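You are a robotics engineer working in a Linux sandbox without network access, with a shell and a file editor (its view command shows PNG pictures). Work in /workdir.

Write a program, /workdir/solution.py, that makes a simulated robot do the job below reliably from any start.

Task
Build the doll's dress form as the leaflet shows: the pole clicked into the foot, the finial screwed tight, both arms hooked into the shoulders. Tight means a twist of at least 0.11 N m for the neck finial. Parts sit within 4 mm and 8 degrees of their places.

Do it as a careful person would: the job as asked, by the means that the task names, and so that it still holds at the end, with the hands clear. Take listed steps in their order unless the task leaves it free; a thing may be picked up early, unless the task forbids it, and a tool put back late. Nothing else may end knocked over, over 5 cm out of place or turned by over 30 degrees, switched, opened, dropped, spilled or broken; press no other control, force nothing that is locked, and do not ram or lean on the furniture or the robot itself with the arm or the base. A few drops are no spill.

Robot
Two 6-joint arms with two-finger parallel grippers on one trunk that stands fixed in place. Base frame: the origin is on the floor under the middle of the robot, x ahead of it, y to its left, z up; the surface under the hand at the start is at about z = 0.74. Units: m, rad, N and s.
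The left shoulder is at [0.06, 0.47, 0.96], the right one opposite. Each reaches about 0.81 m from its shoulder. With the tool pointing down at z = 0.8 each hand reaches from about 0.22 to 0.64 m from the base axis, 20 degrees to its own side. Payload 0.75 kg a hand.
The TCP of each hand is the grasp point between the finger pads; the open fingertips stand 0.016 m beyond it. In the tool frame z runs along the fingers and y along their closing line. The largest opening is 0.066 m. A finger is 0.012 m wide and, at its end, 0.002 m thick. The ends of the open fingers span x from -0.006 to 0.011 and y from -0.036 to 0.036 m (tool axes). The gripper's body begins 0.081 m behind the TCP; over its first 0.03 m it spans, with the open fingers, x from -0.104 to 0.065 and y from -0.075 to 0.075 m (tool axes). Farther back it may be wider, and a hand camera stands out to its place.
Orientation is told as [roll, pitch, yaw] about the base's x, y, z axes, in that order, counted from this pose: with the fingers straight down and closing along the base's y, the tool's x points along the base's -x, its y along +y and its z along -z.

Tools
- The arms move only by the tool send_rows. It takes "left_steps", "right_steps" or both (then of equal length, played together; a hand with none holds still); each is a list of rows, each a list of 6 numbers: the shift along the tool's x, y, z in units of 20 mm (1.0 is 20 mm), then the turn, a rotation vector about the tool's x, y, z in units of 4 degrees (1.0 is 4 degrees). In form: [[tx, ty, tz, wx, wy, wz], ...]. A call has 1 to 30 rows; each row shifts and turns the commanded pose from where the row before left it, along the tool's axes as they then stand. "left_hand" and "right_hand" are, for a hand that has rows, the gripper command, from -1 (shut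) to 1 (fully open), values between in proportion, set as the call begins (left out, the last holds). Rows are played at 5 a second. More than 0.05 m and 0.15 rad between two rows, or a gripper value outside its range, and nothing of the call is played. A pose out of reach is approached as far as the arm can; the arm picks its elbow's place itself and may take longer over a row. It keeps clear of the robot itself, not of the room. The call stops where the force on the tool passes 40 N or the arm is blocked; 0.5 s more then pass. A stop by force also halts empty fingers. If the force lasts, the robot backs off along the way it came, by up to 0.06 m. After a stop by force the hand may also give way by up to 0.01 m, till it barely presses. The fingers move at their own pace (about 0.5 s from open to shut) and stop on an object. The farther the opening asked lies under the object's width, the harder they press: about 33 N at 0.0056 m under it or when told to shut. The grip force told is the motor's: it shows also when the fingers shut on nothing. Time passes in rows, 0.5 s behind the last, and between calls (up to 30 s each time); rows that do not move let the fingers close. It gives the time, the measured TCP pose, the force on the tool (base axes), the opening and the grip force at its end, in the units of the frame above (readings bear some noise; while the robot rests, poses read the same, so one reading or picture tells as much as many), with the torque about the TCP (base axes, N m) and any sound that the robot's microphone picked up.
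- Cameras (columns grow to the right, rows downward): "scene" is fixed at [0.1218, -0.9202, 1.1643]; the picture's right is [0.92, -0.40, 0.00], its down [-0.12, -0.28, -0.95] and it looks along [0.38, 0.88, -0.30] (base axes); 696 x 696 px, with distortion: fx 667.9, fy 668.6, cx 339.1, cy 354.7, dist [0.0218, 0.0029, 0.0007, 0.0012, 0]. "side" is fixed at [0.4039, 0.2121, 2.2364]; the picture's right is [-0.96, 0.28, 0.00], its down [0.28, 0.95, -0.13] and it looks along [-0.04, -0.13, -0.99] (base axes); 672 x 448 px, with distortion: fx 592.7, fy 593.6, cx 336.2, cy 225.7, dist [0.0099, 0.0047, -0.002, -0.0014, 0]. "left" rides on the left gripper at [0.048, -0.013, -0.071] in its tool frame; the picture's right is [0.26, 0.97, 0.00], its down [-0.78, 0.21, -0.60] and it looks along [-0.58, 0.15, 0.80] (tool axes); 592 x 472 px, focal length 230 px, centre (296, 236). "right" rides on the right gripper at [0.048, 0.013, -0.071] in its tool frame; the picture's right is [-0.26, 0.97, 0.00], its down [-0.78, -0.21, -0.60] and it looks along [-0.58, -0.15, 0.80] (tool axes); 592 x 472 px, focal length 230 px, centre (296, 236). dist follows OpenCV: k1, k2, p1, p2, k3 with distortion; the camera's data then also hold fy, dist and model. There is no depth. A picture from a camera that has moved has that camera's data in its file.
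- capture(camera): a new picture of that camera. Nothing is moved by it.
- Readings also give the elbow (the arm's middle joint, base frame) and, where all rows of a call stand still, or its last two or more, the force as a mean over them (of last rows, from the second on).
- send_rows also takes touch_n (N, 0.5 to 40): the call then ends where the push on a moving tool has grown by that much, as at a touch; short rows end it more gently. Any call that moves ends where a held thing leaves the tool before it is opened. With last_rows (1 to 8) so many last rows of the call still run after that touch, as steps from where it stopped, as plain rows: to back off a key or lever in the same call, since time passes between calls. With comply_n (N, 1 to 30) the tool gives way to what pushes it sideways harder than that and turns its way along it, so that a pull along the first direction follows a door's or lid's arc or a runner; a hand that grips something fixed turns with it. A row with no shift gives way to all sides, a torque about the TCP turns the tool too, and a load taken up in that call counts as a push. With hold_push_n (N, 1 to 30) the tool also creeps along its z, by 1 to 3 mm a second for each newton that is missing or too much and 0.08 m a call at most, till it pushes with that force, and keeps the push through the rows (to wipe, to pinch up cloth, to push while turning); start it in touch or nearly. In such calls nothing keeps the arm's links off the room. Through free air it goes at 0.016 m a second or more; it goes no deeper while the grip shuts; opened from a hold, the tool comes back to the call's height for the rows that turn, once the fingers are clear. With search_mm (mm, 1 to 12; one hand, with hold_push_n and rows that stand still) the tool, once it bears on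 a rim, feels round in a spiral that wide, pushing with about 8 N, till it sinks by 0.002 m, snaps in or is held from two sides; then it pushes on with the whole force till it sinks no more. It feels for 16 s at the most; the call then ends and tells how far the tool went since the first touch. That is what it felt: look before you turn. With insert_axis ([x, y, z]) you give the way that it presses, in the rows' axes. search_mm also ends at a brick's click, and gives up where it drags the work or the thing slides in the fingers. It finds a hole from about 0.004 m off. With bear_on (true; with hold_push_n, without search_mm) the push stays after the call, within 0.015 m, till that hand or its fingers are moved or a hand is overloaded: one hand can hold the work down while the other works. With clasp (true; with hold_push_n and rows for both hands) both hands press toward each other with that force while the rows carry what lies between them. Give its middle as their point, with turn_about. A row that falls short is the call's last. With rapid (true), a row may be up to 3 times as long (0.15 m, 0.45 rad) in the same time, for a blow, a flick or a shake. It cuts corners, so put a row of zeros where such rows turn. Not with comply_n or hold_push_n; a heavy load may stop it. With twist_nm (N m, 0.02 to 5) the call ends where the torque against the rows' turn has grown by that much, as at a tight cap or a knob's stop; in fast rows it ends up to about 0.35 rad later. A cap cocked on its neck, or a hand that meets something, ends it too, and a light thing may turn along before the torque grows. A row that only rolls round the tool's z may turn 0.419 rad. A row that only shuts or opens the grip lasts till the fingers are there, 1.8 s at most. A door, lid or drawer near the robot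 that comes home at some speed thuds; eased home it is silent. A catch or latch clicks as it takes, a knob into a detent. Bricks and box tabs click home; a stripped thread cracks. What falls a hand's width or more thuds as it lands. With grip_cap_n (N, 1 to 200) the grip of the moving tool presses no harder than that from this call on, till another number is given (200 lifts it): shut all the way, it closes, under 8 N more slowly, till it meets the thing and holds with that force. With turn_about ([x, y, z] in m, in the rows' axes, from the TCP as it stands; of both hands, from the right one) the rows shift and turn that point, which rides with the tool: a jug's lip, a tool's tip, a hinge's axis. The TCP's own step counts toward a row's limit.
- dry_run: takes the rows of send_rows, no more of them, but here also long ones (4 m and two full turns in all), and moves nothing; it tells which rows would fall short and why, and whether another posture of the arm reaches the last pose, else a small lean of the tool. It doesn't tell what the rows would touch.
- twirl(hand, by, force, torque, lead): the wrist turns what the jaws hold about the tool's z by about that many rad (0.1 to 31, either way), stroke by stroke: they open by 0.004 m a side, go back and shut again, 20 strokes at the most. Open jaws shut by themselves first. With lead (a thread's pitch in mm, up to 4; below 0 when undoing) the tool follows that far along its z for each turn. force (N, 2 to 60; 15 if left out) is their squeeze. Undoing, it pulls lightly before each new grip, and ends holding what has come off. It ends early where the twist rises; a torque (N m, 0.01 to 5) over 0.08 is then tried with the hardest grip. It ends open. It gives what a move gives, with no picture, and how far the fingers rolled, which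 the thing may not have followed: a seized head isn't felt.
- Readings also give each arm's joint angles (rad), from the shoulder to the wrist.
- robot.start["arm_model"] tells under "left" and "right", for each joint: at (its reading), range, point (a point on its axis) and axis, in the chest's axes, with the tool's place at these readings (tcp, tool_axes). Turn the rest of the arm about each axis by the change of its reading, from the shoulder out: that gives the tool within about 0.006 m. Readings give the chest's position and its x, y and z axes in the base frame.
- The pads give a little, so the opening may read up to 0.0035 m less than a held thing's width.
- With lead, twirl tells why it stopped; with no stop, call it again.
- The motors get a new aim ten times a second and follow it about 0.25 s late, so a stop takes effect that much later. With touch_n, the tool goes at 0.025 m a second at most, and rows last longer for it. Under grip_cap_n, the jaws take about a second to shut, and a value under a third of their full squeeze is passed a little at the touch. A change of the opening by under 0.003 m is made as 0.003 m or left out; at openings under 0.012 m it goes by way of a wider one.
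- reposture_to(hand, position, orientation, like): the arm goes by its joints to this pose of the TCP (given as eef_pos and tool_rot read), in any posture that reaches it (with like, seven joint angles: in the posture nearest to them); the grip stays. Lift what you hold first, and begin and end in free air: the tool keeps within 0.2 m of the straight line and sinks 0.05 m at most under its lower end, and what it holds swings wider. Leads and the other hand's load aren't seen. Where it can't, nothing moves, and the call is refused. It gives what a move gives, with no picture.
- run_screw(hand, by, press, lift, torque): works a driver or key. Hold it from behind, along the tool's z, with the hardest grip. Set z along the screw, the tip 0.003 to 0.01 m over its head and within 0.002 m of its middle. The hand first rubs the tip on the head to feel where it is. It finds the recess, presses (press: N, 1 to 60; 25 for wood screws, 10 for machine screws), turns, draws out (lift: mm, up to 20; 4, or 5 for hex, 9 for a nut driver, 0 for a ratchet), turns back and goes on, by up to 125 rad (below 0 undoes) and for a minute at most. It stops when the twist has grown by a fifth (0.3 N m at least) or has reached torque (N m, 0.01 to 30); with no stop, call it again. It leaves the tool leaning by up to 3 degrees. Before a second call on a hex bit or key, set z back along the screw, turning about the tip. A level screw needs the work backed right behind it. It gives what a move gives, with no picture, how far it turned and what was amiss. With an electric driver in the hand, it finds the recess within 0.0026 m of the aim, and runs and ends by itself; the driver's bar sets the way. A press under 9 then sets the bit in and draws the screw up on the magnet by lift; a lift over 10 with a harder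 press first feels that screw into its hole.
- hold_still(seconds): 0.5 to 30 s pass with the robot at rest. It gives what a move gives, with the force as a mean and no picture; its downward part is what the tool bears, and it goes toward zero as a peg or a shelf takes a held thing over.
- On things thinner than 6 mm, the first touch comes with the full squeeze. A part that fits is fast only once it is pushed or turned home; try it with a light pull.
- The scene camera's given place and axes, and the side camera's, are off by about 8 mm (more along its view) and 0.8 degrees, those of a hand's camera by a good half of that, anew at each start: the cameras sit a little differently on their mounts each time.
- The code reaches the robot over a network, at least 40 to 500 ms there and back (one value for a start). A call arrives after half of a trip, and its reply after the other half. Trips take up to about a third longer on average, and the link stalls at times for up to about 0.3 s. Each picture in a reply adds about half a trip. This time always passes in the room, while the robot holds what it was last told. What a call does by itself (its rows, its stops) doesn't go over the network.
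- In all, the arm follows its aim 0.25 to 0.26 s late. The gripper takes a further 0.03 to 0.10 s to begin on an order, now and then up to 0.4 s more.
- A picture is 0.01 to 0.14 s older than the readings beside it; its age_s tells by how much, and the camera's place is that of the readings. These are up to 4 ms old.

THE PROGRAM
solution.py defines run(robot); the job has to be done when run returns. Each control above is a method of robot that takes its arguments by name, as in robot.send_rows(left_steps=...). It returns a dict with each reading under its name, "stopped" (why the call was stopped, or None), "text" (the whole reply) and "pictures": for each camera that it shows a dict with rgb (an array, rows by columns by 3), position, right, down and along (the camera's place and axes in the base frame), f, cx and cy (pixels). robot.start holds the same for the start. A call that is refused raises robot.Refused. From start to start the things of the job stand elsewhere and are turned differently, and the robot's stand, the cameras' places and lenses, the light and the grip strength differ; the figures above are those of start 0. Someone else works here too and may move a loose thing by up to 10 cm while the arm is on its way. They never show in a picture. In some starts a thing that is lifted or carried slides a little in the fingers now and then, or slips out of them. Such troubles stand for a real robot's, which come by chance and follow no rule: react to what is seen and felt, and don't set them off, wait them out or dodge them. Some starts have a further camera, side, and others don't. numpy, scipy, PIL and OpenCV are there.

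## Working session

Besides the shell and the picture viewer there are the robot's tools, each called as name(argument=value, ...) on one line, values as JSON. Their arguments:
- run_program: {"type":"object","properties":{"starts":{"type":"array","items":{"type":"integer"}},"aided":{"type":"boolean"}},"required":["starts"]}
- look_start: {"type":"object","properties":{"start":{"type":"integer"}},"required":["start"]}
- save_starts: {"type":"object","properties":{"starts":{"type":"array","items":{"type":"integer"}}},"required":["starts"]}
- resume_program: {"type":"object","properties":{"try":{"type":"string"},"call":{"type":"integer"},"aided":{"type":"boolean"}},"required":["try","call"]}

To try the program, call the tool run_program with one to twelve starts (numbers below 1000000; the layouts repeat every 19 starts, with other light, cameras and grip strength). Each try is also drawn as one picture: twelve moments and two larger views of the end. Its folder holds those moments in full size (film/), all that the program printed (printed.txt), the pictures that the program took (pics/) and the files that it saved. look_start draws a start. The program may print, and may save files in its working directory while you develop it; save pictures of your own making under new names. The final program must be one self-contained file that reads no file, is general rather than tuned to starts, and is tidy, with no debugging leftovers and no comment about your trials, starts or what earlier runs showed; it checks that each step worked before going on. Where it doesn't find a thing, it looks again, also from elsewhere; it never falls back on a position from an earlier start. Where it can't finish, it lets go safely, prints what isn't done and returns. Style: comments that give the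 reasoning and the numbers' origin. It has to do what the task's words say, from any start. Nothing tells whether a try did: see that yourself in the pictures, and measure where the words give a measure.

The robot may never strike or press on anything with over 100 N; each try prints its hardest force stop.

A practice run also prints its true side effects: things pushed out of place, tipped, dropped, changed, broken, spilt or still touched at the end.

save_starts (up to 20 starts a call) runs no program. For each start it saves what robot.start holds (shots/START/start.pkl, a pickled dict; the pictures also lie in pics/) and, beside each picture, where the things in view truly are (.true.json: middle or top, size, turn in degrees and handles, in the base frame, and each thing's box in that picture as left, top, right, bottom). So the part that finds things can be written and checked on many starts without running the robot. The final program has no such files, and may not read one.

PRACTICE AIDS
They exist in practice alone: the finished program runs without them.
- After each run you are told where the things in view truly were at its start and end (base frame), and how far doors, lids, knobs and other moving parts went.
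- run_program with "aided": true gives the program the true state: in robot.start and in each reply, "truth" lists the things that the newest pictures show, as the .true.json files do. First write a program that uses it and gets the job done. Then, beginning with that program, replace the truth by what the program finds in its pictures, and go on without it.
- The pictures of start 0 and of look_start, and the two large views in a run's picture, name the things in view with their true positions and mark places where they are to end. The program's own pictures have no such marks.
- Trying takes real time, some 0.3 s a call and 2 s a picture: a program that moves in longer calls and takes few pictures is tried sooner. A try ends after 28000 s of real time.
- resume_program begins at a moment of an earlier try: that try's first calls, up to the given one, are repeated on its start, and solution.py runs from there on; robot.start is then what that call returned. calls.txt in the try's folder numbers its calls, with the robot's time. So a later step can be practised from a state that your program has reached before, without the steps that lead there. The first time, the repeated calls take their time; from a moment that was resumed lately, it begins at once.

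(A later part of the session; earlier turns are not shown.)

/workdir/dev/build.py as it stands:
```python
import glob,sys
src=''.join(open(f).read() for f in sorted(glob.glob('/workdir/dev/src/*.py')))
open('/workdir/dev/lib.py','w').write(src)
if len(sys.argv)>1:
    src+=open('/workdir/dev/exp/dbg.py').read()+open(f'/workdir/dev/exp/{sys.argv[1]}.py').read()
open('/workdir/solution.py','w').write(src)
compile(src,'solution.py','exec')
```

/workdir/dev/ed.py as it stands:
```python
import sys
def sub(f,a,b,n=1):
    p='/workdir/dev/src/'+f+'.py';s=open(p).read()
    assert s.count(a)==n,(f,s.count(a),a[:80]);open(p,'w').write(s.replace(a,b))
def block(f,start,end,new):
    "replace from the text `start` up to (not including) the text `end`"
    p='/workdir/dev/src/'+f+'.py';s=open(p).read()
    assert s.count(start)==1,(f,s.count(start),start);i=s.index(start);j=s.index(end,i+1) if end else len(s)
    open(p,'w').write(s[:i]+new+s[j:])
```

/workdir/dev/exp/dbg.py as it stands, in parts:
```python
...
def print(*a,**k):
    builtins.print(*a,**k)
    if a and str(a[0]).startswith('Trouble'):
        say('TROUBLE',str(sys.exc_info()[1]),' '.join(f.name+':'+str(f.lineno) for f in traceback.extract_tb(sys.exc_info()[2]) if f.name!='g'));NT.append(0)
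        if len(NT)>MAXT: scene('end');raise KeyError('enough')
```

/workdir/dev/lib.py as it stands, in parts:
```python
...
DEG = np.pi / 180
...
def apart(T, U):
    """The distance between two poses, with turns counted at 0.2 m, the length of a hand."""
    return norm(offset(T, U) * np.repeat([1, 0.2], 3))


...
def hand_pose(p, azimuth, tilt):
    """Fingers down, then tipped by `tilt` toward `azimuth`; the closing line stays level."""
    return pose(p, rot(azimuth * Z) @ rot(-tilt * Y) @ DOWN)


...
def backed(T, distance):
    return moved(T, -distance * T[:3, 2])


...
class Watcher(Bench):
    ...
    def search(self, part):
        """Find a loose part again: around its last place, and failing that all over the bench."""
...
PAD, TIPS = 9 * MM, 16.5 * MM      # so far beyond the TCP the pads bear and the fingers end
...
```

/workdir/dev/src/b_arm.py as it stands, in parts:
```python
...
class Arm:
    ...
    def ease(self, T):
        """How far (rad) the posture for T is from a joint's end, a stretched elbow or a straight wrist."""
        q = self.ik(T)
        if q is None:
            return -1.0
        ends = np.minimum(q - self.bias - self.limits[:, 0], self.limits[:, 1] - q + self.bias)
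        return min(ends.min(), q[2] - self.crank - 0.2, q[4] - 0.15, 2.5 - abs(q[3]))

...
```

```bash
cd /workdir/dev; cat > /tmp/e.py <<'E'
from ed import *
block('k_job','''        The hand comes from its own side.''','''        if apart(arm.tool, hold) > 0.15:''','''        A hand from the side is best: one from behind would come close to the trunk as it draws the foot near.
        """
        holds = [(arm, backed(self.foot.pose @ turn @ hand_pose(0.05 * Z, 0, 60 * DEG), PAD))
                 for arm in self.arms for turn in pole.turns]
        arm, hold = max(holds, key=lambda h: h[0].ease(h[1]) * (1 - 0.8 * abs(h[1][0, 2])))
''')
E
PYTHONPATH=. python3 /tmp/e.py; python3 build.py; sed -n 30,80p fake.py; time python3 fake.py 0 11 13 2>&1 | tail -8 | cut -c1-200; python3 build.py full
```

```text
                T=a.command;a.command=moved(T,T[:3,:3]@r[:3]*.02,T[:3,:3]@r[3:]*4*DEG)
                q=a.ik(a.command)
                if q is None or ((q<a.limits[:,0])|(q>a.limits[:,1])).any(): say('FAKE out of reach',h,q)
                elif np.abs(q-a.q).max()>.5: say('FAKE jump',h,q-a.q);a.q=q
                else: a.q=q
            s.t+=len(rows)*.2+.8
            g=k.get(h+'_hand')
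            if g is not None:
                a.gap=(g+1)/2*OPEN
                if g==-1 and len(rows)<=2 or k.get('grip_cap_n')==30:
                    P=apply(a.tool,PAD*Z);p,T=min(s.b.things(),key=lambda x:distance(x[0].shape.solids,apply(inv(x[1]),P[None]))[0])
                    if s.b.finial in s.b.fast and norm(P[:2]-s.b.foot.pose[:2,3])<.01: p=s.b.shoulder;T=s.b.place_of(p)
                    a.gap=p.width-2*MM if not(P[2]>.99 and s.b.finial in s.b.built) else .02
                    if p is s.b.shoulder and p in s.b.built: say('hold yaw',(inv(T)@a.tool)[:2,1],'q5',a.q[5])
            if h=='left' and .019<a.gap<.021 and s.b.finial in s.b.built and s.b.finial not in s.b.fast:
                s.strokes+=np.array(rows)[:,5].sum()*4;s.tq=.03 if s.strokes<2265 else .2 if s.strokes<2446 else .33
            if s.b.pole in s.b.built and s.b.pole not in s.b.fast and a.gap<.012: heard='snap'
        return s.reply(stop,heard)
    def reposture_to(s,hand,position,orientation,like): o=orientation;s.A[hand].command=pose(position,rot(o[2]*Z)@rot(o[1]*Y)@rot(o[0]*X)@DOWN);return s.reply()
    def hold_still(s,seconds): s.t+=seconds;return s.reply()
    def capture(s,camera): s.t+=.5;return dict(s.reply(),pictures={camera:s.start['pictures'][camera]})
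class View:
    def __init__(s,picture,camera,owner,arms): s.camera=camera;s.tools={a:a.tool for a in arms}
def fit(shape,T,*a,**k):
    TAP.fits.append(dict(support=1.,step=np.zeros(6)));return T,1.
def squared(p,T,v): return T
Calibration.locate=lambda s,a,p:a.tool@a.mount
Calibration.count=lambda s,a:9
Arm.FRICTION=Arm.FRICTION*0.05;Arm.GEAR_FRICTION=Arm.SAG=Arm.SAG*0;Arm.STIFFNESS=Arm.STIFFNESS*30
def furnish(s,views):
    D=things();f=np.array(D['dress form foot'][0]['centre']);g=SPACE[:,:,0];x,y=g[...,0]-f[0],g[...,1]-f[1]
    paper=(x>.19)&(y<-.05)&(y>-.52);trays=(np.abs(x+.03)<.155)&(np.abs(np.abs(y)-.25)<.14)
    if 'leaflet' in D: c=D['leaflet'][0]['centre'];paper=(g[...,0]>c[0]-.09)&(np.abs(g[...,1]-c[1])<.21)
    s.area=(x>-.21)&(np.abs(y)<.58)&shrunk(~paper,4);s.floor=np.where(trays,TRAY,TABLE);pts=[g[trays&~shrunk(trays,1)]*(1,1,0)+RIM*Z]
    for j in np.nonzero(paper.any(0))[0][::3]: pts.append(g[paper[:,j].argmax(),j]+np.outer(np.arange(0,.27,.012),Z+.36*X))
    s.points=np.concatenate(pts+[g[::4,0]*(1,0,0)+(0,f[1]-.6,TABLE+z) for z in(.02,.05,.08)]);s.wall=f[1]+.612
Furnishing.__init__=furnish
def spot(s,parts,views):
    if s.foot.pose is not None:
        for p in parts: p.pose=KEPT[p]
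        return
    from_truth(s,parts)
    for p in s.doll_arms:
        if p in parts:
            c=np.array(things()['padded arm'][p is s.doll_arms[1]]['centre']);T=pose(R=rot(-np.pi/2*Z)@rot([0,0,0]))
            R=p.rests[0];R=pose(R=rot(-heading(R[:3,2])*Z))@R;p.pose=moved(R,[c[0],c[1]-.0125*np.sign(R[1,0]),TRAY])
    if s.pole in parts: s.pole.pose=moved(s.pole.pose,[0,0,0])
Watcher.spot=spot
def refit_form(s,*a,**k): pass
Watcher.refit_form=refit_form
keep=lambda s,n:None
start 0 calls 484 sim 946 cpu 34 left [] foot [340.  70.]
r.18/80/180>90 r.37/60/80>90 PUT l.14/55/110>-90 l.10/30/-90>-90d36 l.25/45/-90>-90d12 l.41/35/-115>-90 l.48/10/-90>-90 l.47/5/-90>-90 r.41/35/90>90 r.40/45/75>105 r.21/75/-153>90 r.22/75/-153>90
start 11 calls 496 sim 990 cpu 16 left [] foot [340.  70.]
r.12/80/180>90 r.24/60/47>105 PUT l.15/55/-5>-90 l.09/35/-107>-90d36 l.36/50/-90>-90 PULL l.20/0/0>0d12 l.47/10/-90>-90 l.46/5/-90>-90 r.35/35/-6>30 r.38/30/75>75 r.22/75/-153>90 r.22/80/-141>90
start 13 calls 469 sim 916 cpu 9 left [] foot [360.  70.]
r.02/85/180>90 r.33/60/45>90 l.31/55/-90>-90 l.25/50/-98>-90d12 l.39/50/-90>-90 l.40/35/-91>-90 l.23/25/-90>-90 l.28/5/-93>-90 r.32/30/43>45 r.30/30/30>60 r.18/80/-141>90 r.18/85/-116>90
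real	0m59.933s
user	0m59.885s
sys	0m0.108s
```

run_program(starts=[110,111,112,113,114,115,116,117,118,125,127], aided=false)

```text
start 110: the program ran to its end; ended at 1021 s after 542 calls; force stops 0; side effects: none; picture: runs/049_start110/film.png
truly, at the start (base frame, m): dress form foot middle [0.53, 0.01, 0.754], turned -90.0 degrees; pole sleeve middle [0.635, -0.325, 0.77], turned -120.0 degrees; hip block middle [0.4, 0.195, 0.768], turned -90.0 degrees; waist disc middle [0.478, 0.338, 0.749], turned -34.0 degrees; waist block middle [0.5, 0.195, 0.759], turned -90.0 degrees; waist disc middle [0.54, 0.431, 0.744], turned -159.0 degrees; chest block middle [0.6, 0.195, 0.763], turned -90.0 degrees; shoulder block middle [0.6, 0.33, 0.755], turned -90.0 degrees; neck block middle [0.6, -0.26, 0.757], turned -90.0 degrees; padded arm middle [0.465, -0.223, 0.753], turned -90.0 degrees; padded arm middle [0.465, -0.308, 0.753], turned -90.0 degrees; square pole middle [0.502, -0.14, 0.762], turned -90.0 degrees; neck finial middle [0.6, -0.2, 0.761], turned -90.0 degrees; form fittings tray middle [0.5, -0.24, 0.748], turned -90.0 degrees; form block tray middle [0.5, 0.26, 0.746], turned -90.0 degrees
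truly, at the end (base frame, m): dress form foot middle [0.349, 0.06, 0.754], turned 2.0 degrees; pole sleeve middle [0.348, 0.061, 0.797], turned 1.0 degrees; hip block middle [0.349, 0.06, 0.844], turned 1.0 degrees; waist disc middle [0.349, 0.06, 0.872], turned 180.0 degrees; waist block middle [0.348, 0.061, 0.89], turned 0.0 degrees; waist disc middle [0.348, 0.061, 0.909], turned 179.0 degrees; chest block middle [0.348, 0.06, 0.931], turned 1.0 degrees; shoulder block middle [0.348, 0.06, 0.959], turned 0.0 degrees; neck block middle [0.348, 0.06, 0.981], turned 0.0 degrees; padded arm middle [0.393, 0.061, 0.914], turned 0.0 degrees; padded arm middle [0.304, 0.061, 0.914], turned -180.0 degrees; square pole middle [0.349, 0.06, 0.878], turned 2.0 degrees; neck finial middle [0.349, 0.06, 1.009], turned -113.0 degrees; form block tray middle [0.5, 0.261, 0.746], turned -90.0 degrees; form fittings tray middle [0.5, -0.24, 0.748], turned -90.0 degrees; bobbin case middle [0.45, -0.62, 0.747], turned -90.0 degrees
left: 0 []

start 111: the program ran to its end; ended at 1182 s after 568 calls; force stops 0; side effects: none; picture: runs/049_start111/film.png
truly, at the start (base frame, m): dress form foot middle [0.43, 0.01, 0.754], turned -90.0 degrees; pole sleeve middle [0.574, -0.283, 0.765], turned 157.0 degrees; hip block middle [0.3, 0.195, 0.768], turned -90.0 degrees; waist disc middle [0.371, 0.337, 0.749], turned -21.0 degrees; waist block middle [0.4, 0.195, 0.759], turned -90.0 degrees; waist disc middle [0.415, 0.432, 0.744], turned -36.0 degrees; chest block middle [0.5, 0.195, 0.763], turned -90.0 degrees; shoulder block middle [0.5, 0.33, 0.755], turned -90.0 degrees; neck block middle [0.5, -0.26, 0.757], turned -90.0 degrees; padded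 arm middle [0.365, -0.223, 0.753], turned -90.0 degrees; padded arm middle [0.365, -0.308, 0.753], turned -90.0 degrees; square pole middle [0.402, -0.14, 0.762], turned -90.0 degrees; neck finial middle [0.5, -0.2, 0.761], turned -90.0 degrees; form fittings tray middle [0.4, -0.24, 0.748], turned -90.0 degrees; form block tray middle [0.4, 0.26, 0.746], turned -90.0 degrees
truly, at the end (base frame, m): dress form foot middle [0.336, 0.057, 0.754], turned 1.0 degrees; pole sleeve middle [0.336, 0.058, 0.797], turned -88.0 degrees; hip block middle [0.336, 0.057, 0.845], turned -180.0 degrees; waist disc middle [0.336, 0.057, 0.872], turned -180.0 degrees; waist block middle [0.336, 0.057, 0.89], turned 0.0 degrees; waist disc middle [0.336, 0.057, 0.909], turned 0.0 degrees; chest block middle [0.336, 0.057, 0.931], turned 0.0 degrees; shoulder block middle [0.336, 0.057, 0.959], turned 0.0 degrees; neck block middle [0.336, 0.057, 0.981], turned -1.0 degrees; padded arm middle [0.38, 0.057, 0.914], turned 0.0 degrees; padded arm middle [0.291, 0.058, 0.914], turned 180.0 degrees; square pole middle [0.336, 0.057, 0.878], turned 1.0 degrees; neck finial middle [0.336, 0.057, 1.009], turned -74.0 degrees; form block tray middle [0.4, 0.26, 0.746], turned -90.0 degrees; form fittings tray middle [0.4, -0.24, 0.748], turned -90.0 degrees; bobbin case middle [0.35, -0.62, 0.747], turned -90.0 degrees
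left: 0 []

start 112: the program ran to its end; ended at 1323 s after 612 calls; force stops 0; side effects: none; picture: runs/049_start112/film.png
truly, at the start (base frame, m): dress form foot middle [0.43, 0.01, 0.754], turned -90.0 degrees; pole sleeve middle [0.535, -0.34, 0.77], turned -74.0 degrees; hip block middle [0.3, 0.195, 0.768], turned -90.0 degrees; waist disc middle [0.313, 0.328, 0.749], turned -36.0 degrees; waist block middle [0.4, 0.195, 0.759], turned -90.0 degrees; waist disc middle [0.4, 0.33, 0.749], turned -90.0 degrees; chest block middle [0.5, 0.195, 0.763], turned -90.0 degrees; shoulder block middle [0.5, 0.33, 0.755], turned -90.0 degrees; neck block middle [0.498, -0.468, 0.752], turned -77.0 degrees; padded arm middle [0.365, -0.223, 0.753], turned -90.0 degrees; padded arm middle [0.365, -0.308, 0.753], turned -90.0 degrees; square pole middle [0.402, -0.14, 0.762], turned -90.0 degrees; neck finial middle [0.5, -0.2, 0.761], turned -90.0 degrees; form block tray middle [0.4, 0.26, 0.746], turned -90.0 degrees; form fittings tray middle [0.4, -0.24, 0.748], turned -90.0 degrees
truly, at the end (base frame, m): dress form foot middle [0.334, 0.059, 0.754], turned 0.0 degrees; pole sleeve middle [0.334, 0.06, 0.797], turned 90.0 degrees; hip block middle [0.333, 0.059, 0.845], turned -1.0 degrees; waist disc middle [0.334, 0.06, 0.909], turned -2.0 degrees; waist block middle [0.334, 0.059, 0.89], turned 1.0 degrees; waist disc middle [0.333, 0.059, 0.872], turned -2.0 degrees; chest block middle [0.334, 0.059, 0.931], turned 0.0 degrees; shoulder block middle [0.334, 0.059, 0.959], turned -1.0 degrees; neck block middle [0.334, 0.059, 0.981], turned 88.0 degrees; padded arm middle [0.378, 0.059, 0.914], turned -1.0 degrees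; padded arm middle [0.289, 0.062, 0.914], turned 179.0 degrees; square pole middle [0.334, 0.059, 0.878], turned 0.0 degrees; neck finial middle [0.334, 0.059, 1.009], turned -79.0 degrees; form block tray middle [0.401, 0.261, 0.746], turned -90.0 degrees; form fittings tray middle [0.4, -0.24, 0.748], turned -90.0 degrees; bobbin case middle [0.35, -0.62, 0.747], turned -90.0 degrees
Trouble: the lower disc has moved.
Trouble: the second arm slipped out of the fingers.
left: 0 []

start 113: the program ran to its end; ended at 989 s after 534 calls; force stops 0; side effects: none; picture: runs/049_start113/film.png
truly, at the start (base frame, m): dress form foot middle [0.43, 0.06, 0.754], turned -90.0 degrees; pole sleeve middle [0.588, -0.205, 0.765], turned -163.0 degrees; hip block middle [0.3, 0.245, 0.768], turned -90.0 degrees; waist disc middle [0.3, 0.38, 0.749], turned -90.0 degrees; waist block middle [0.4, 0.245, 0.759], turned -90.0 degrees; waist disc middle [0.376, 0.409, 0.749], turned 51.0 degrees; chest block middle [0.5, 0.245, 0.763], turned -90.0 degrees; shoulder block middle [0.5, 0.38, 0.755], turned -90.0 degrees; neck block middle [0.52, -0.228, 0.757], turned 10.0 degrees; padded arm middle [0.365, -0.172, 0.753], turned -90.0 degrees; padded arm middle [0.365, -0.257, 0.753], turned -90.0 degrees; square pole middle [0.402, -0.09, 0.762], turned -90.0 degrees; neck finial middle [0.5, -0.15, 0.761], turned -90.0 degrees; form fittings tray middle [0.4, -0.19, 0.748], turned -90.0 degrees; form block tray middle [0.4, 0.31, 0.746], turned -90.0 degrees; leaflet middle [0.732, -0.223, 0.873], turned -87.0 degrees
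truly, at the end (base frame, m): dress form foot middle [0.329, 0.089, 0.754], turned 2.0 degrees; pole sleeve middle [0.329, 0.088, 0.797], turned -1.0 degrees; hip block middle [0.329, 0.089, 0.844], turned 1.0 degrees; waist disc middle [0.329, 0.089, 0.872], turned 0.0 degrees; waist block middle [0.329, 0.088, 0.89], turned 1.0 degrees; waist disc middle [0.329, 0.089, 0.909], turned -179.0 degrees; chest block middle [0.329, 0.089, 0.931], turned 1.0 degrees; shoulder block middle [0.329, 0.089, 0.959], turned 0.0 degrees; neck block middle [0.329, 0.089, 0.981], turned 179.0 degrees; padded arm middle [0.374, 0.089, 0.914], turned 0.0 degrees; padded arm middle [0.284, 0.088, 0.914], turned 180.0 degrees; square pole middle [0.329, 0.089, 0.878], turned 92.0 degrees; neck finial middle [0.329, 0.089, 1.009], turned -98.0 degrees; form block tray middle [0.4, 0.31, 0.746], turned -90.0 degrees; form fittings tray middle [0.4, -0.19, 0.748], turned -90.0 degrees; bobbin case middle [0.35, -0.57, 0.747], turned -90.0 degrees
Trouble: the hip has moved.
left: 0 []

start 114: the program ran to its end; ended at 1416 s after 717 calls; force stops 0; side effects: none; picture: runs/049_start114/film.png
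truly, at the start (base frame, m): dress form foot middle [0.43, 0.06, 0.754], turned -90.0 degrees; pole sleeve middle [0.524, -0.291, 0.77], turned 80.0 degrees; hip block middle [0.3, 0.245, 0.768], turned -90.0 degrees; waist disc middle [0.3, 0.38, 0.749], turned -90.0 degrees; waist block middle [0.4, 0.245, 0.759], turned -90.0 degrees; waist disc middle [0.421, 0.375, 0.749], turned -115.0 degrees; chest block middle [0.5, 0.245, 0.763], turned -90.0 degrees; shoulder block middle [0.5, 0.38, 0.755], turned -90.0 degrees; neck block middle [0.5, -0.21, 0.757], turned -90.0 degrees; padded arm middle [0.365, -0.173, 0.753], turned -90.0 degrees; padded arm middle [0.365, -0.258, 0.753], turned -90.0 degrees; square pole middle [0.402, -0.09, 0.762], turned -90.0 degrees; neck finial middle [0.5, -0.15, 0.761], turned -90.0 degrees; form block tray middle [0.4, 0.31, 0.746], turned -90.0 degrees; form fittings tray middle [0.4, -0.19, 0.748], turned -90.0 degrees
truly, at the end (base frame, m): dress form foot middle [0.335, 0.088, 0.754], turned 1.0 degrees; pole sleeve middle [0.335, 0.089, 0.797], turned -179.0 degrees; hip block middle [0.335, 0.088, 0.844], turned 1.0 degrees; waist disc middle [0.336, 0.088, 0.872], turned 0.0 degrees; waist block middle [0.336, 0.089, 0.89], turned 0.0 degrees; waist disc middle [0.335, 0.088, 0.909], turned 1.0 degrees; chest block middle [0.335, 0.088, 0.931], turned 1.0 degrees; shoulder block middle [0.335, 0.088, 0.959], turned 0.0 degrees; neck block middle [0.335, 0.088, 0.981], turned 0.0 degrees; padded arm middle [0.38, 0.088, 0.914], turned 0.0 degrees; padded arm middle [0.291, 0.088, 0.914], turned 180.0 degrees; square pole middle [0.335, 0.088, 0.878], turned 92.0 degrees; neck finial middle [0.335, 0.088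, 1.009], turned -91.0 degrees; form block tray middle [0.4, 0.31, 0.746], turned -90.0 degrees; form fittings tray middle [0.4, -0.19, 0.748], turned -90.0 degrees; bobbin case middle [0.35, -0.57, 0.747], turned -90.0 degrees
Trouble: the pole does not go in.
left: 0 []

start 115: the program ran to its end; ended at 1048 s after 541 calls; force stops 0; side effects: none; picture: runs/049_start115/film.png
truly, at the start (base frame, m): dress form foot middle [0.43, 0.01, 0.754], turned -90.0 degrees; pole sleeve middle [0.582, -0.277, 0.765], turned -15.0 degrees; hip block middle [0.3, 0.195, 0.768], turned -90.0 degrees; waist disc middle [0.341, 0.337, 0.749], turned 38.0 degrees; waist block middle [0.4, 0.195, 0.759], turned -90.0 degrees; waist disc middle [0.404, 0.433, 0.744], turned -176.0 degrees; chest block middle [0.5, 0.195, 0.763], turned -90.0 degrees; shoulder block middle [0.498, 0.309, 0.755], turned 28.0 degrees; neck block middle [0.493, -0.279, 0.757], turned 42.0 degrees; padded arm middle [0.365, -0.223, 0.753], turned -90.0 degrees; padded arm middle [0.365, -0.308, 0.753], turned -90.0 degrees; square pole middle [0.402, -0.14, 0.762], turned -90.0 degrees; neck finial middle [0.5, -0.2, 0.761], turned -90.0 degrees; form fittings tray middle [0.4, -0.24, 0.748], turned -90.0 degrees; form block tray middle [0.4, 0.26, 0.746], turned -90.0 degrees; leaflet middle [0.732, -0.267, 0.873], turned -91.0 degrees
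truly, at the end (base frame, m): dress form foot middle [0.352, 0.052, 0.754], turned 3.0 degrees; pole sleeve middle [0.352, 0.052, 0.797], turned 90.0 degrees; hip block middle [0.352, 0.052, 0.844], turned 1.0 degrees; waist disc middle [0.352, 0.052, 0.872], turned 180.0 degrees; waist block middle [0.352, 0.052, 0.89], turned 0.0 degrees; waist disc middle [0.352, 0.052, 0.909], turned 176.0 degrees; chest block middle [0.352, 0.052, 0.931], turned 0.0 degrees; shoulder block middle [0.352, 0.052, 0.959], turned 0.0 degrees; neck block middle [0.352, 0.052, 0.981], turned 179.0 degrees; padded arm middle [0.397, 0.053, 0.914], turned 0.0 degrees; padded arm middle [0.308, 0.052, 0.914], turned 180.0 degrees; square pole middle [0.352, 0.052, 0.878], turned 2.0 degrees; neck finial middle [0.352, 0.052, 1.009], turned -112.0 degrees; form block tray middle [0.4, 0.26, 0.746], turned -90.0 degrees; form fittings tray middle [0.4, -0.24, 0.748], turned -90.0 degrees; bobbin case middle [0.35, -0.62, 0.747], turned -90.0 degrees
left: 0 []

start 116: the program ran to its end; ended at 1005 s after 542 calls; force stops 0; side effects: none; picture: runs/049_start116/film.png
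truly, at the start (base frame, m): dress form foot middle [0.48, 0.01, 0.754], turned -90.0 degrees; pole sleeve middle [0.632, -0.392, 0.765], turned 12.0 degrees; hip block middle [0.35, 0.195, 0.768], turned -90.0 degrees; waist disc middle [0.36, 0.336, 0.749], turned 158.0 degrees; waist block middle [0.45, 0.195, 0.759], turned -90.0 degrees; waist disc middle [0.461, 0.327, 0.749], turned 59.0 degrees; chest block middle [0.55, 0.195, 0.763], turned -90.0 degrees; shoulder block middle [0.55, 0.33, 0.755], turned -90.0 degrees; neck block middle [0.643, -0.33, 0.752], turned -19.0 degrees; padded arm middle [0.415, -0.222, 0.753], turned -90.0 degrees; padded arm middle [0.415, -0.307, 0.753], turned -90.0 degrees; square pole middle [0.452, -0.14, 0.762], turned -90.0 degrees; neck finial middle [0.55, -0.2, 0.761], turned -90.0 degrees; form fittings tray middle [0.45, -0.24, 0.748], turned -90.0 degrees; form block tray middle [0.45, 0.26, 0.746], turned -90.0 degrees
truly, at the end (base frame, m): dress form foot middle [0.342, 0.058, 0.754], turned 4.0 degrees; pole sleeve middle [0.343, 0.058, 0.797], turned 180.0 degrees; hip block middle [0.342, 0.058, 0.844], turned 2.0 degrees; waist disc middle [0.342, 0.058, 0.909], turned 178.0 degrees; waist block middle [0.343, 0.058, 0.89], turned 2.0 degrees; waist disc middle [0.342, 0.058, 0.872], turned -178.0 degrees; chest block middle [0.342, 0.058, 0.931], turned 0.0 degrees; shoulder block middle [0.342, 0.058, 0.959], turned 0.0 degrees; neck block middle [0.342, 0.058, 0.981], turned 90.0 degrees; padded arm middle [0.298, 0.058, 0.914], turned -180.0 degrees; padded arm middle [0.387, 0.058, 0.914], turned 0.0 degrees; square pole middle [0.342, 0.058, 0.878], turned 3.0 degrees; neck finial middle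 [0.342, 0.058, 1.009], turned -112.0 degrees; form block tray middle [0.45, 0.26, 0.746], turned -90.0 degrees; form fittings tray middle [0.45, -0.24, 0.748], turned -90.0 degrees; bobbin case middle [0.4, -0.62, 0.747], turned -90.0 degrees
Trouble: the hip has moved.
left: 0 []

start 117: the program ran to its end; ended at 1113 s after 571 calls; force stops 0; side effects: none; picture: runs/049_start117/film.png
truly, at the start (base frame, m): dress form foot middle [0.43, 0.01, 0.754], turned -90.0 degrees; pole sleeve middle [0.494, -0.347, 0.77], turned -105.0 degrees; hip block middle [0.297, 0.216, 0.768], turned -89.0 degrees; waist disc middle [0.299, 0.328, 0.749], turned 89.0 degrees; waist block middle [0.397, 0.218, 0.759], turned -89.0 degrees; waist disc middle [0.401, 0.377, 0.749], turned 136.0 degrees; chest block middle [0.497, 0.219, 0.763], turned -89.0 degrees; shoulder block middle [0.496, 0.354, 0.755], turned -89.0 degrees; neck block middle [0.514, -0.423, 0.752], turned -122.0 degrees; padded arm middle [0.365, -0.222, 0.753], turned -90.0 degrees; padded arm middle [0.365, -0.307, 0.753], turned -90.0 degrees; square pole middle [0.402, -0.14, 0.762], turned -90.0 degrees; neck finial middle [0.5, -0.2, 0.761], turned -90.0 degrees; form block tray middle [0.397, 0.283, 0.746], turned -89.0 degrees; form fittings tray middle [0.4, -0.24, 0.748], turned -90.0 degrees
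truly, at the end (base frame, m): dress form foot middle [0.33, 0.079, 0.754], turned 2.0 degrees; pole sleeve middle [0.33, 0.079, 0.797], turned 2.0 degrees; hip block middle [0.33, 0.078, 0.844], turned 2.0 degrees; waist disc middle [0.33, 0.079, 0.872], turned -180.0 degrees; waist block middle [0.33, 0.079, 0.89], turned 0.0 degrees; waist disc middle [0.33, 0.079, 0.909], turned -180.0 degrees; chest block middle [0.33, 0.078, 0.931], turned 0.0 degrees; shoulder block middle [0.33, 0.079, 0.959], turned 0.0 degrees; neck block middle [0.33, 0.079, 0.981], turned 0.0 degrees; padded arm middle [0.375, 0.08, 0.914], turned 0.0 degrees; padded arm middle [0.285, 0.079, 0.914], turned -180.0 degrees; square pole middle [0.33, 0.079, 0.878], turned 2.0 degrees; neck finial middle [0.33, 0.079, 1.009], turned -122.0 degrees; form block tray middle [0.395, 0.283, 0.746], turned -89.0 degrees; form fittings tray middle [0.4, -0.24, 0.748], turned -90.0 degrees; leaflet middle [0.693, -0.299, 0.873], turned -90.0 degrees
Trouble: the lower disc was missed.
left: 0 []

start 118: the program ran to its end; ended at 1070 s after 559 calls; force stops 0; side effects: none; picture: runs/049_start118/film.png
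truly, at the start (base frame, m): dress form foot middle [0.43, 0.01, 0.754], turned -90.0 degrees; pole sleeve middle [0.599, -0.242, 0.765], turned -10.0 degrees; hip block middle [0.3, 0.195, 0.768], turned -90.0 degrees; waist disc middle [0.316, 0.346, 0.749], turned 73.0 degrees; waist block middle [0.4, 0.195, 0.759], turned -90.0 degrees; waist disc middle [0.428, 0.346, 0.749], turned 100.0 degrees; chest block middle [0.5, 0.195, 0.763], turned -90.0 degrees; shoulder block middle [0.5, 0.33, 0.755], turned -90.0 degrees; neck block middle [0.5, -0.26, 0.757], turned -90.0 degrees; padded arm middle [0.365, -0.223, 0.753], turned -90.0 degrees; padded arm middle [0.365, -0.308, 0.753], turned -90.0 degrees; square pole middle [0.402, -0.14, 0.762], turned -90.0 degrees; neck finial middle [0.5, -0.2, 0.761], turned -90.0 degrees; form fittings tray middle [0.4, -0.24, 0.748], turned -90.0 degrees; form block tray middle [0.4, 0.26, 0.746], turned -90.0 degrees
truly, at the end (base frame, m): dress form foot middle [0.343, 0.052, 0.754], turned 3.0 degrees; pole sleeve middle [0.343, 0.053, 0.797], turned 92.0 degrees; hip block middle [0.342, 0.052, 0.844], turned 1.0 degrees; waist disc middle [0.342, 0.052, 0.872], turned -179.0 degrees; waist block middle [0.342, 0.052, 0.89], turned 1.0 degrees; waist disc middle [0.343, 0.052, 0.909], turned -179.0 degrees; chest block middle [0.342, 0.052, 0.931], turned 1.0 degrees; shoulder block middle [0.342, 0.052, 0.959], turned 0.0 degrees; neck block middle [0.343, 0.052, 0.981], turned 0.0 degrees; padded arm middle [0.387, 0.052, 0.914], turned 0.0 degrees; padded arm middle [0.298, 0.053, 0.914], turned -180.0 degrees; square pole middle [0.343, 0.052, 0.878], turned 3.0 degrees; neck finial middle [0.343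, 0.052, 1.009], turned -163.0 degrees; form block tray middle [0.4, 0.26, 0.746], turned -90.0 degrees; form fittings tray middle [0.4, -0.24, 0.748], turned -90.0 degrees; bobbin case middle [0.35, -0.62, 0.747], turned -90.0 degrees
left: 0 []

start 125: the program ran to its end; ended at 1060 s after 588 calls; force stops 0; side effects: none; picture: runs/049_start125/film.png
truly, at the start (base frame, m): dress form foot middle [0.43, 0.11, 0.754], turned -90.0 degrees; pole sleeve middle [0.529, -0.322, 0.765], turned 122.0 degrees; hip block middle [0.3, 0.295, 0.768], turned -90.0 degrees; waist disc middle [0.285, 0.412, 0.749], turned -107.0 degrees; waist block middle [0.4, 0.295, 0.759], turned -90.0 degrees; waist disc middle [0.396, 0.468, 0.749], turned -2.0 degrees; chest block middle [0.5, 0.295, 0.763], turned -90.0 degrees; shoulder block middle [0.5, 0.43, 0.755], turned -90.0 degrees; neck block middle [0.579, -0.186, 0.752], turned 144.0 degrees; padded arm middle [0.365, -0.122, 0.753], turned -90.0 degrees; padded arm middle [0.365, -0.207, 0.753], turned -90.0 degrees; square pole middle [0.402, -0.04, 0.762], turned -90.0 degrees; neck finial middle [0.5, -0.1, 0.761], turned -90.0 degrees; form block tray middle [0.4, 0.36, 0.746], turned -90.0 degrees; form fittings tray middle [0.4, -0.14, 0.748], turned -90.0 degrees
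truly, at the end (base frame, m): dress form foot middle [0.334, 0.101, 0.754], turned -1.0 degrees; pole sleeve middle [0.333, 0.101, 0.797], turned -92.0 degrees; hip block middle [0.333, 0.101, 0.844], turned 0.0 degrees; waist disc middle [0.334, 0.101, 0.872], turned -1.0 degrees; waist block middle [0.334, 0.101, 0.89], turned 0.0 degrees; waist disc middle [0.334, 0.101, 0.909], turned -2.0 degrees; chest block middle [0.334, 0.101, 0.931], turned -2.0 degrees; shoulder block middle [0.333, 0.101, 0.959], turned -1.0 degrees; neck block middle [0.333, 0.101, 0.981], turned -92.0 degrees; padded arm middle [0.289, 0.102, 0.914], turned 179.0 degrees; padded arm middle [0.378, 0.101, 0.914], turned -1.0 degrees; square pole middle [0.334, 0.101, 0.878], turned 89.0 degrees; neck finial middle [0.334, 0.101, 1.009], turned -104.0 degrees; form block tray middle [0.401, 0.358, 0.746], turned -90.0 degrees; form fittings tray middle [0.4, -0.14, 0.748], turned -90.0 degrees; bobbin case middle [0.35, -0.52, 0.747], turned -90.0 degrees
left: 0 []

start 127: the program ran to its end; ended at 1280 s after 617 calls; force stops 0; side effects: none; picture: runs/049_start127/film.png
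truly, at the start (base frame, m): dress form foot middle [0.53, 0.06, 0.754], turned -90.0 degrees; pole sleeve middle [0.639, -0.388, 0.765], turned 135.0 degrees; hip block middle [0.4, 0.245, 0.768], turned -90.0 degrees; waist disc middle [0.444, 0.385, 0.749], turned -98.0 degrees; waist block middle [0.5, 0.245, 0.759], turned -90.0 degrees; waist disc middle [0.521, 0.408, 0.749], turned 89.0 degrees; chest block middle [0.6, 0.245, 0.763], turned -90.0 degrees; shoulder block middle [0.601, 0.396, 0.755], turned -93.0 degrees; neck block middle [0.618, -0.223, 0.757], turned 88.0 degrees; padded arm middle [0.465, -0.173, 0.753], turned -90.0 degrees; padded arm middle [0.465, -0.258, 0.753], turned -90.0 degrees; square pole middle [0.502, -0.09, 0.762], turned -90.0 degrees; neck finial middle [0.6, -0.15, 0.761], turned -90.0 degrees; form block tray middle [0.5, 0.31, 0.746], turned -90.0 degrees; form fittings tray middle [0.5, -0.19, 0.748], turned -90.0 degrees
truly, at the end (base frame, m): dress form foot middle [0.345, 0.087, 0.754], turned 2.0 degrees; pole sleeve middle [0.345, 0.087, 0.797], turned -90.0 degrees; hip block middle [0.345, 0.087, 0.844], turned 2.0 degrees; waist disc middle [0.345, 0.087, 0.872], turned 1.0 degrees; waist block middle [0.345, 0.087, 0.89], turned 2.0 degrees; waist disc middle [0.345, 0.087, 0.909], turned -179.0 degrees; chest block middle [0.345, 0.087, 0.931], turned 1.0 degrees; shoulder block middle [0.345, 0.087, 0.959], turned 1.0 degrees; neck block middle [0.345, 0.087, 0.981], turned -180.0 degrees; padded arm middle [0.3, 0.087, 0.914], turned -179.0 degrees; padded arm middle [0.39, 0.088, 0.914], turned 1.0 degrees; square pole middle [0.345, 0.087, 0.878], turned 93.0 degrees; neck finial middle [0.345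, 0.087, 1.009], turned -84.0 degrees; form block tray middle [0.5, 0.31, 0.746], turned -90.0 degrees; form fittings tray middle [0.5, -0.19, 0.748], turned -90.0 degrees; bobbin case middle [0.45, -0.57, 0.747], turned -90.0 degrees
left: 0 []
```

```bash
cd /workdir/runs; sed -n 1,45p 049_start114/dbg.txt | cut -c1-170; echo; grep -n "second arm slipped" -B10 -A8 049_start112/dbg.txt | cut -c1-200; cat > /workdir/dev/miss.py <<'E'
import sys,glob,re,collections
for d in sorted(glob.glob('/workdir/runs/%s*'%sys.argv[1])):
    cur=None;c=collections.OrderedDict()
    for l in open(d+'/dbg.txt'):
        m=re.search(r'== (.*)',l)
        if m: cur=m.group(1)
        if '] trim' in l: c[cur]=c.get(cur,0)+1
    print(d.split('/')[-1],{k:v for k,v in c.items() if v>1})
E
python3 /workdir/dev/miss.py 049; python3 /workdir/dev/miss.py 044; python3 /workdir/dev/miss.py 043
```

```text
[28 51] survey missing [] 28
[28 51] == stand_pole pole
[28 51] plan right w 0.18 tilt 80 az 179 90 drop 0
[36 85] picked gap 9.4 from 30
[46 110] compare [-1.   1.8 25.7] r[ 0.1 -0.3  0.1] sup [94. 88. 94. 83. 88. 61.] F [-0.4 -1.2 -1.2]
[48 114] trim True [-0.2  0.3 23.1] r[-0.2  0.1 -0.1]
[56 129] compare [ 0.4 -2.8 29.4] r[-0.1 -0.8  0.4] sup [91. 88. 83. 65. 75. 57.] F [ 1.4  0.9 -3.4]
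[59 134] trim True [ 0.1 -0.4 23.1] r[ 0.  -0.2 -0. ]
[67 150] compare [ 3.8  1.2 24.9] r[-0.2 -1.7 -0.1] sup [94. 94. 71. 60. 87. 59.] F [ 3.6  4.3 -5.1]
[69 154] trim True [-0.4  1.3 23.1] r[ 0.2 -0.1 -0.1]
[77 169] compare [ 0.5  0.8 26.2] r[ 0.6 -1.3  0.2] sup [94. 86.  0. 68. 86. 54.] F [ 4.4  4.6 -4.2]
[80 174] trim True [ 0.2 -0.9 22.2] r[0.2 0.  0.2]
[88 189] compare [ 1.8  2.4 29. ] r[ 0.8 -1.4 -0.5] sup [100. 100.  94.  66.  77.  55.] F [ 1.2  1.8 -3.2]
[91 195] trim True [ 1.5 -0.3 23.8] r[ 0.1 -0.2  0.1]
[99 210] compare [ 2.3 -1.5 25.6] r[-0.7 -1.2 -0.1] sup [94. 97. 86. 66. 83. 54.] F [ 3.3  2.1 -4.5]
[102 215] trim True [-1.7  0.5 23.6] r[-0.2  0.1 -0.2]
[110 230] compare [ 2.7  1.7 25.7] r[ 0.3 -1.3  0.7] sup [79. 88. 90. 70. 65. 58.] F [ 1.2  1.7 -4.8]
[117 242] trim True [-0.1 -0.3 23.9] r[-0.3 -0.  -0.1]
[119 246] TROUBLE the pole does not go in build:1803 stand_pole:1529 enter:1512
[119 246] put pole [274.4 -89.1 761.9] r[-127.3   -0.1 -127.2]
[136 286] search foot [431.1  61.2 740.7] r[0.  0.  0.2] None
[143 301] search pole [272.5 -88.5 761.1] r[-126.2    2.8 -125.5] None
[143 301] == stand_pole pole
[143 301] plan right w 0.18 tilt 80 az 166 90 drop 0
[154 324] picked gap 9.4 from 30
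[164 349] compare [ 2.1 -2.5 27.8] r[-0.2 -1.3  0.5] sup [91. 91. 71. 81. 49. 58.] F [ 1.4  2.8 -1.2]
[166 353] trim True [-0.1 -0.5 24. ] r[-0.1 -0.1  0. ]
[174 368] compare [ 0.7  3.3 28.2] r[ 0.1 -1.  -0.2] sup [88. 65. 65. 89. 47. 54.] F [ 2.9  2.7 -3.7]
[179 377] trim True [ 0.1  0.3 23.4] r[ 0.2 -0.1 -0.1]
[187 392] compare [ 2.6  0.5 27. ] r[ 0.2 -0.8 -0.5] sup [84. 94. 97. 78. 84. 61.] F [ 0.2 -1.5 -2. ]
[190 397] trim True [-0.4  0.9 23.1] r[-0.  -0.3 -0.3]
[198 412] compare [-0.3 -0.3 29. ] r[-0.1 -0.7  0.3] sup [87. 94. 65. 85. 91. 56.] F [ 2.3  1.7 -4.8]
[202 419] trim True [ 0.1 -1.9 22.8] r[ 0.1 -0.1  0.2]
[210 434] compare [ 4.7 -1.7 27.9] r[-0.3 -1.6 -0.1] sup [97. 97. 87. 69. 87. 60.] F [ 3.   4.6 -5.4]
[212 437] trim True [ 0.8 -0.  23.2] r[-0.2  0.1  0. ]
[220 452] compare [ 2.3  2.8 27.6] r[ 0.2 -1.3  0. ] sup [94. 90. 91. 80. 85. 55.] F [ 1.4  0.8 -3.4]
[223 458] trim True [-1.5 -0.6 23.5] r[-0.1 -0.1  0.1]
[227 464] CK stand_pole_pole
[227 464] done None | foot None [430.3  57.7 739.1] r[ 0.   0.  90.2]
[227 464] == click_pole pole
[231 471] press -6.0 [ 1.  -1.2  0.9] 
[232 473] press -10.0 [ 0.3 -1.1  6.2] 
[233 474] press -14.0 [ 0.  -2.3 10.5] 
[234 475] press -18.0 [-0.4  0.8 15.7] 
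[235 476] heard: snap

173-[523 1102] leave [-1.4 -0.6  1. ] r[-0.2  5.3  0.1] F [ 5.7  2.8 -0.1]
174-[527 1107] seated first arm True 0.74 [  0.5  -0.6  -0.2 -27.7  -2.5  -5.5]
175-[527 1107] CK hook_first
176-[527 1107] done None | foot None [341.4  53.4 737.8] r[-0.  0. -2.]
177-[527 1107] == hook second arm
178-[539 1146] roll 3.15 True q6 -2.20 tq 0.04 gap 0.057
179-[544 1158] turned [332.6  61.8 739.4] r[ -0.   -0.  177.4] None None
180-[544 1158] plan right w 0.23 tilt 80 az -131 90 drop 0
181-[552 1178] picked gap 19.0 from 41
182-[554 1186] STOPPED stopped in row 12 (right hand): the held thing left the tool; the commanded pose is now the measured one
183:[556 1189] TROUBLE the second arm slipped out of the fingers build:1803 hook:1732 fetch:1479 travel:1088 follow:1840 follow:949 send:922
184-[564 1209] seated first arm True 0.88 [-0.6  3.9  0.3 35.4 -2.8 -1.8]
185-[564 1209] seated second arm False 0.27 [-1.2 -0.5 -0.2 -2.3  6.9 -0.2]
186-[571 1228] search second arm [ 265.1 -114.9  752.2] r[80.1 37.9 25.6] None
187-[571 1228] == hook second arm
188-[571 1228] turned [332.1  59.8 739.1] r[ -0.   -0.  176.1] None None
189-[571 1228] plan right w 0.30 tilt 75 az 167 89 drop 0
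190-[579 1247] picked gap 19.0 from 41
191-[585 1261] compare [-20.2   0.5  27. ] r[-0.1  0.5 -0.7] sup [76. 77. 74. 88. 79. 77.] F [-1.9 -2.4  0.3]
049_start110 {}
049_start111 {}
049_start112 {}
049_start113 {}
049_start114 {'stand_pole pole': 13, 'cap finial': 2}
049_start115 {}
049_start116 {}
049_start117 {'hook second arm': 2}
049_start118 {'cap finial': 2}
049_start125 {'cap finial': 3}
049_start127 {'thread sleeve': 4, 'thread hip': 2, 'thread neck': 3}
044_start54 {'stand_pole pole': 2}
044_start56 {'thread neck': 2}
044_start61 {}
044_start62 {'stand_pole pole': 2, 'thread upper disc': 2}
044_start63 {'thread upper disc': 2}
044_start65 {'thread hip': 3}
043_start50 {'thread neck': 2}
043_start51 {'thread sleeve': 2}
043_start52 {'stand_pole pole': 2, 'thread sleeve': 2}
043_start53 {'stand_pole pole': 2}
043_start54 {}
043_start55 {}
```

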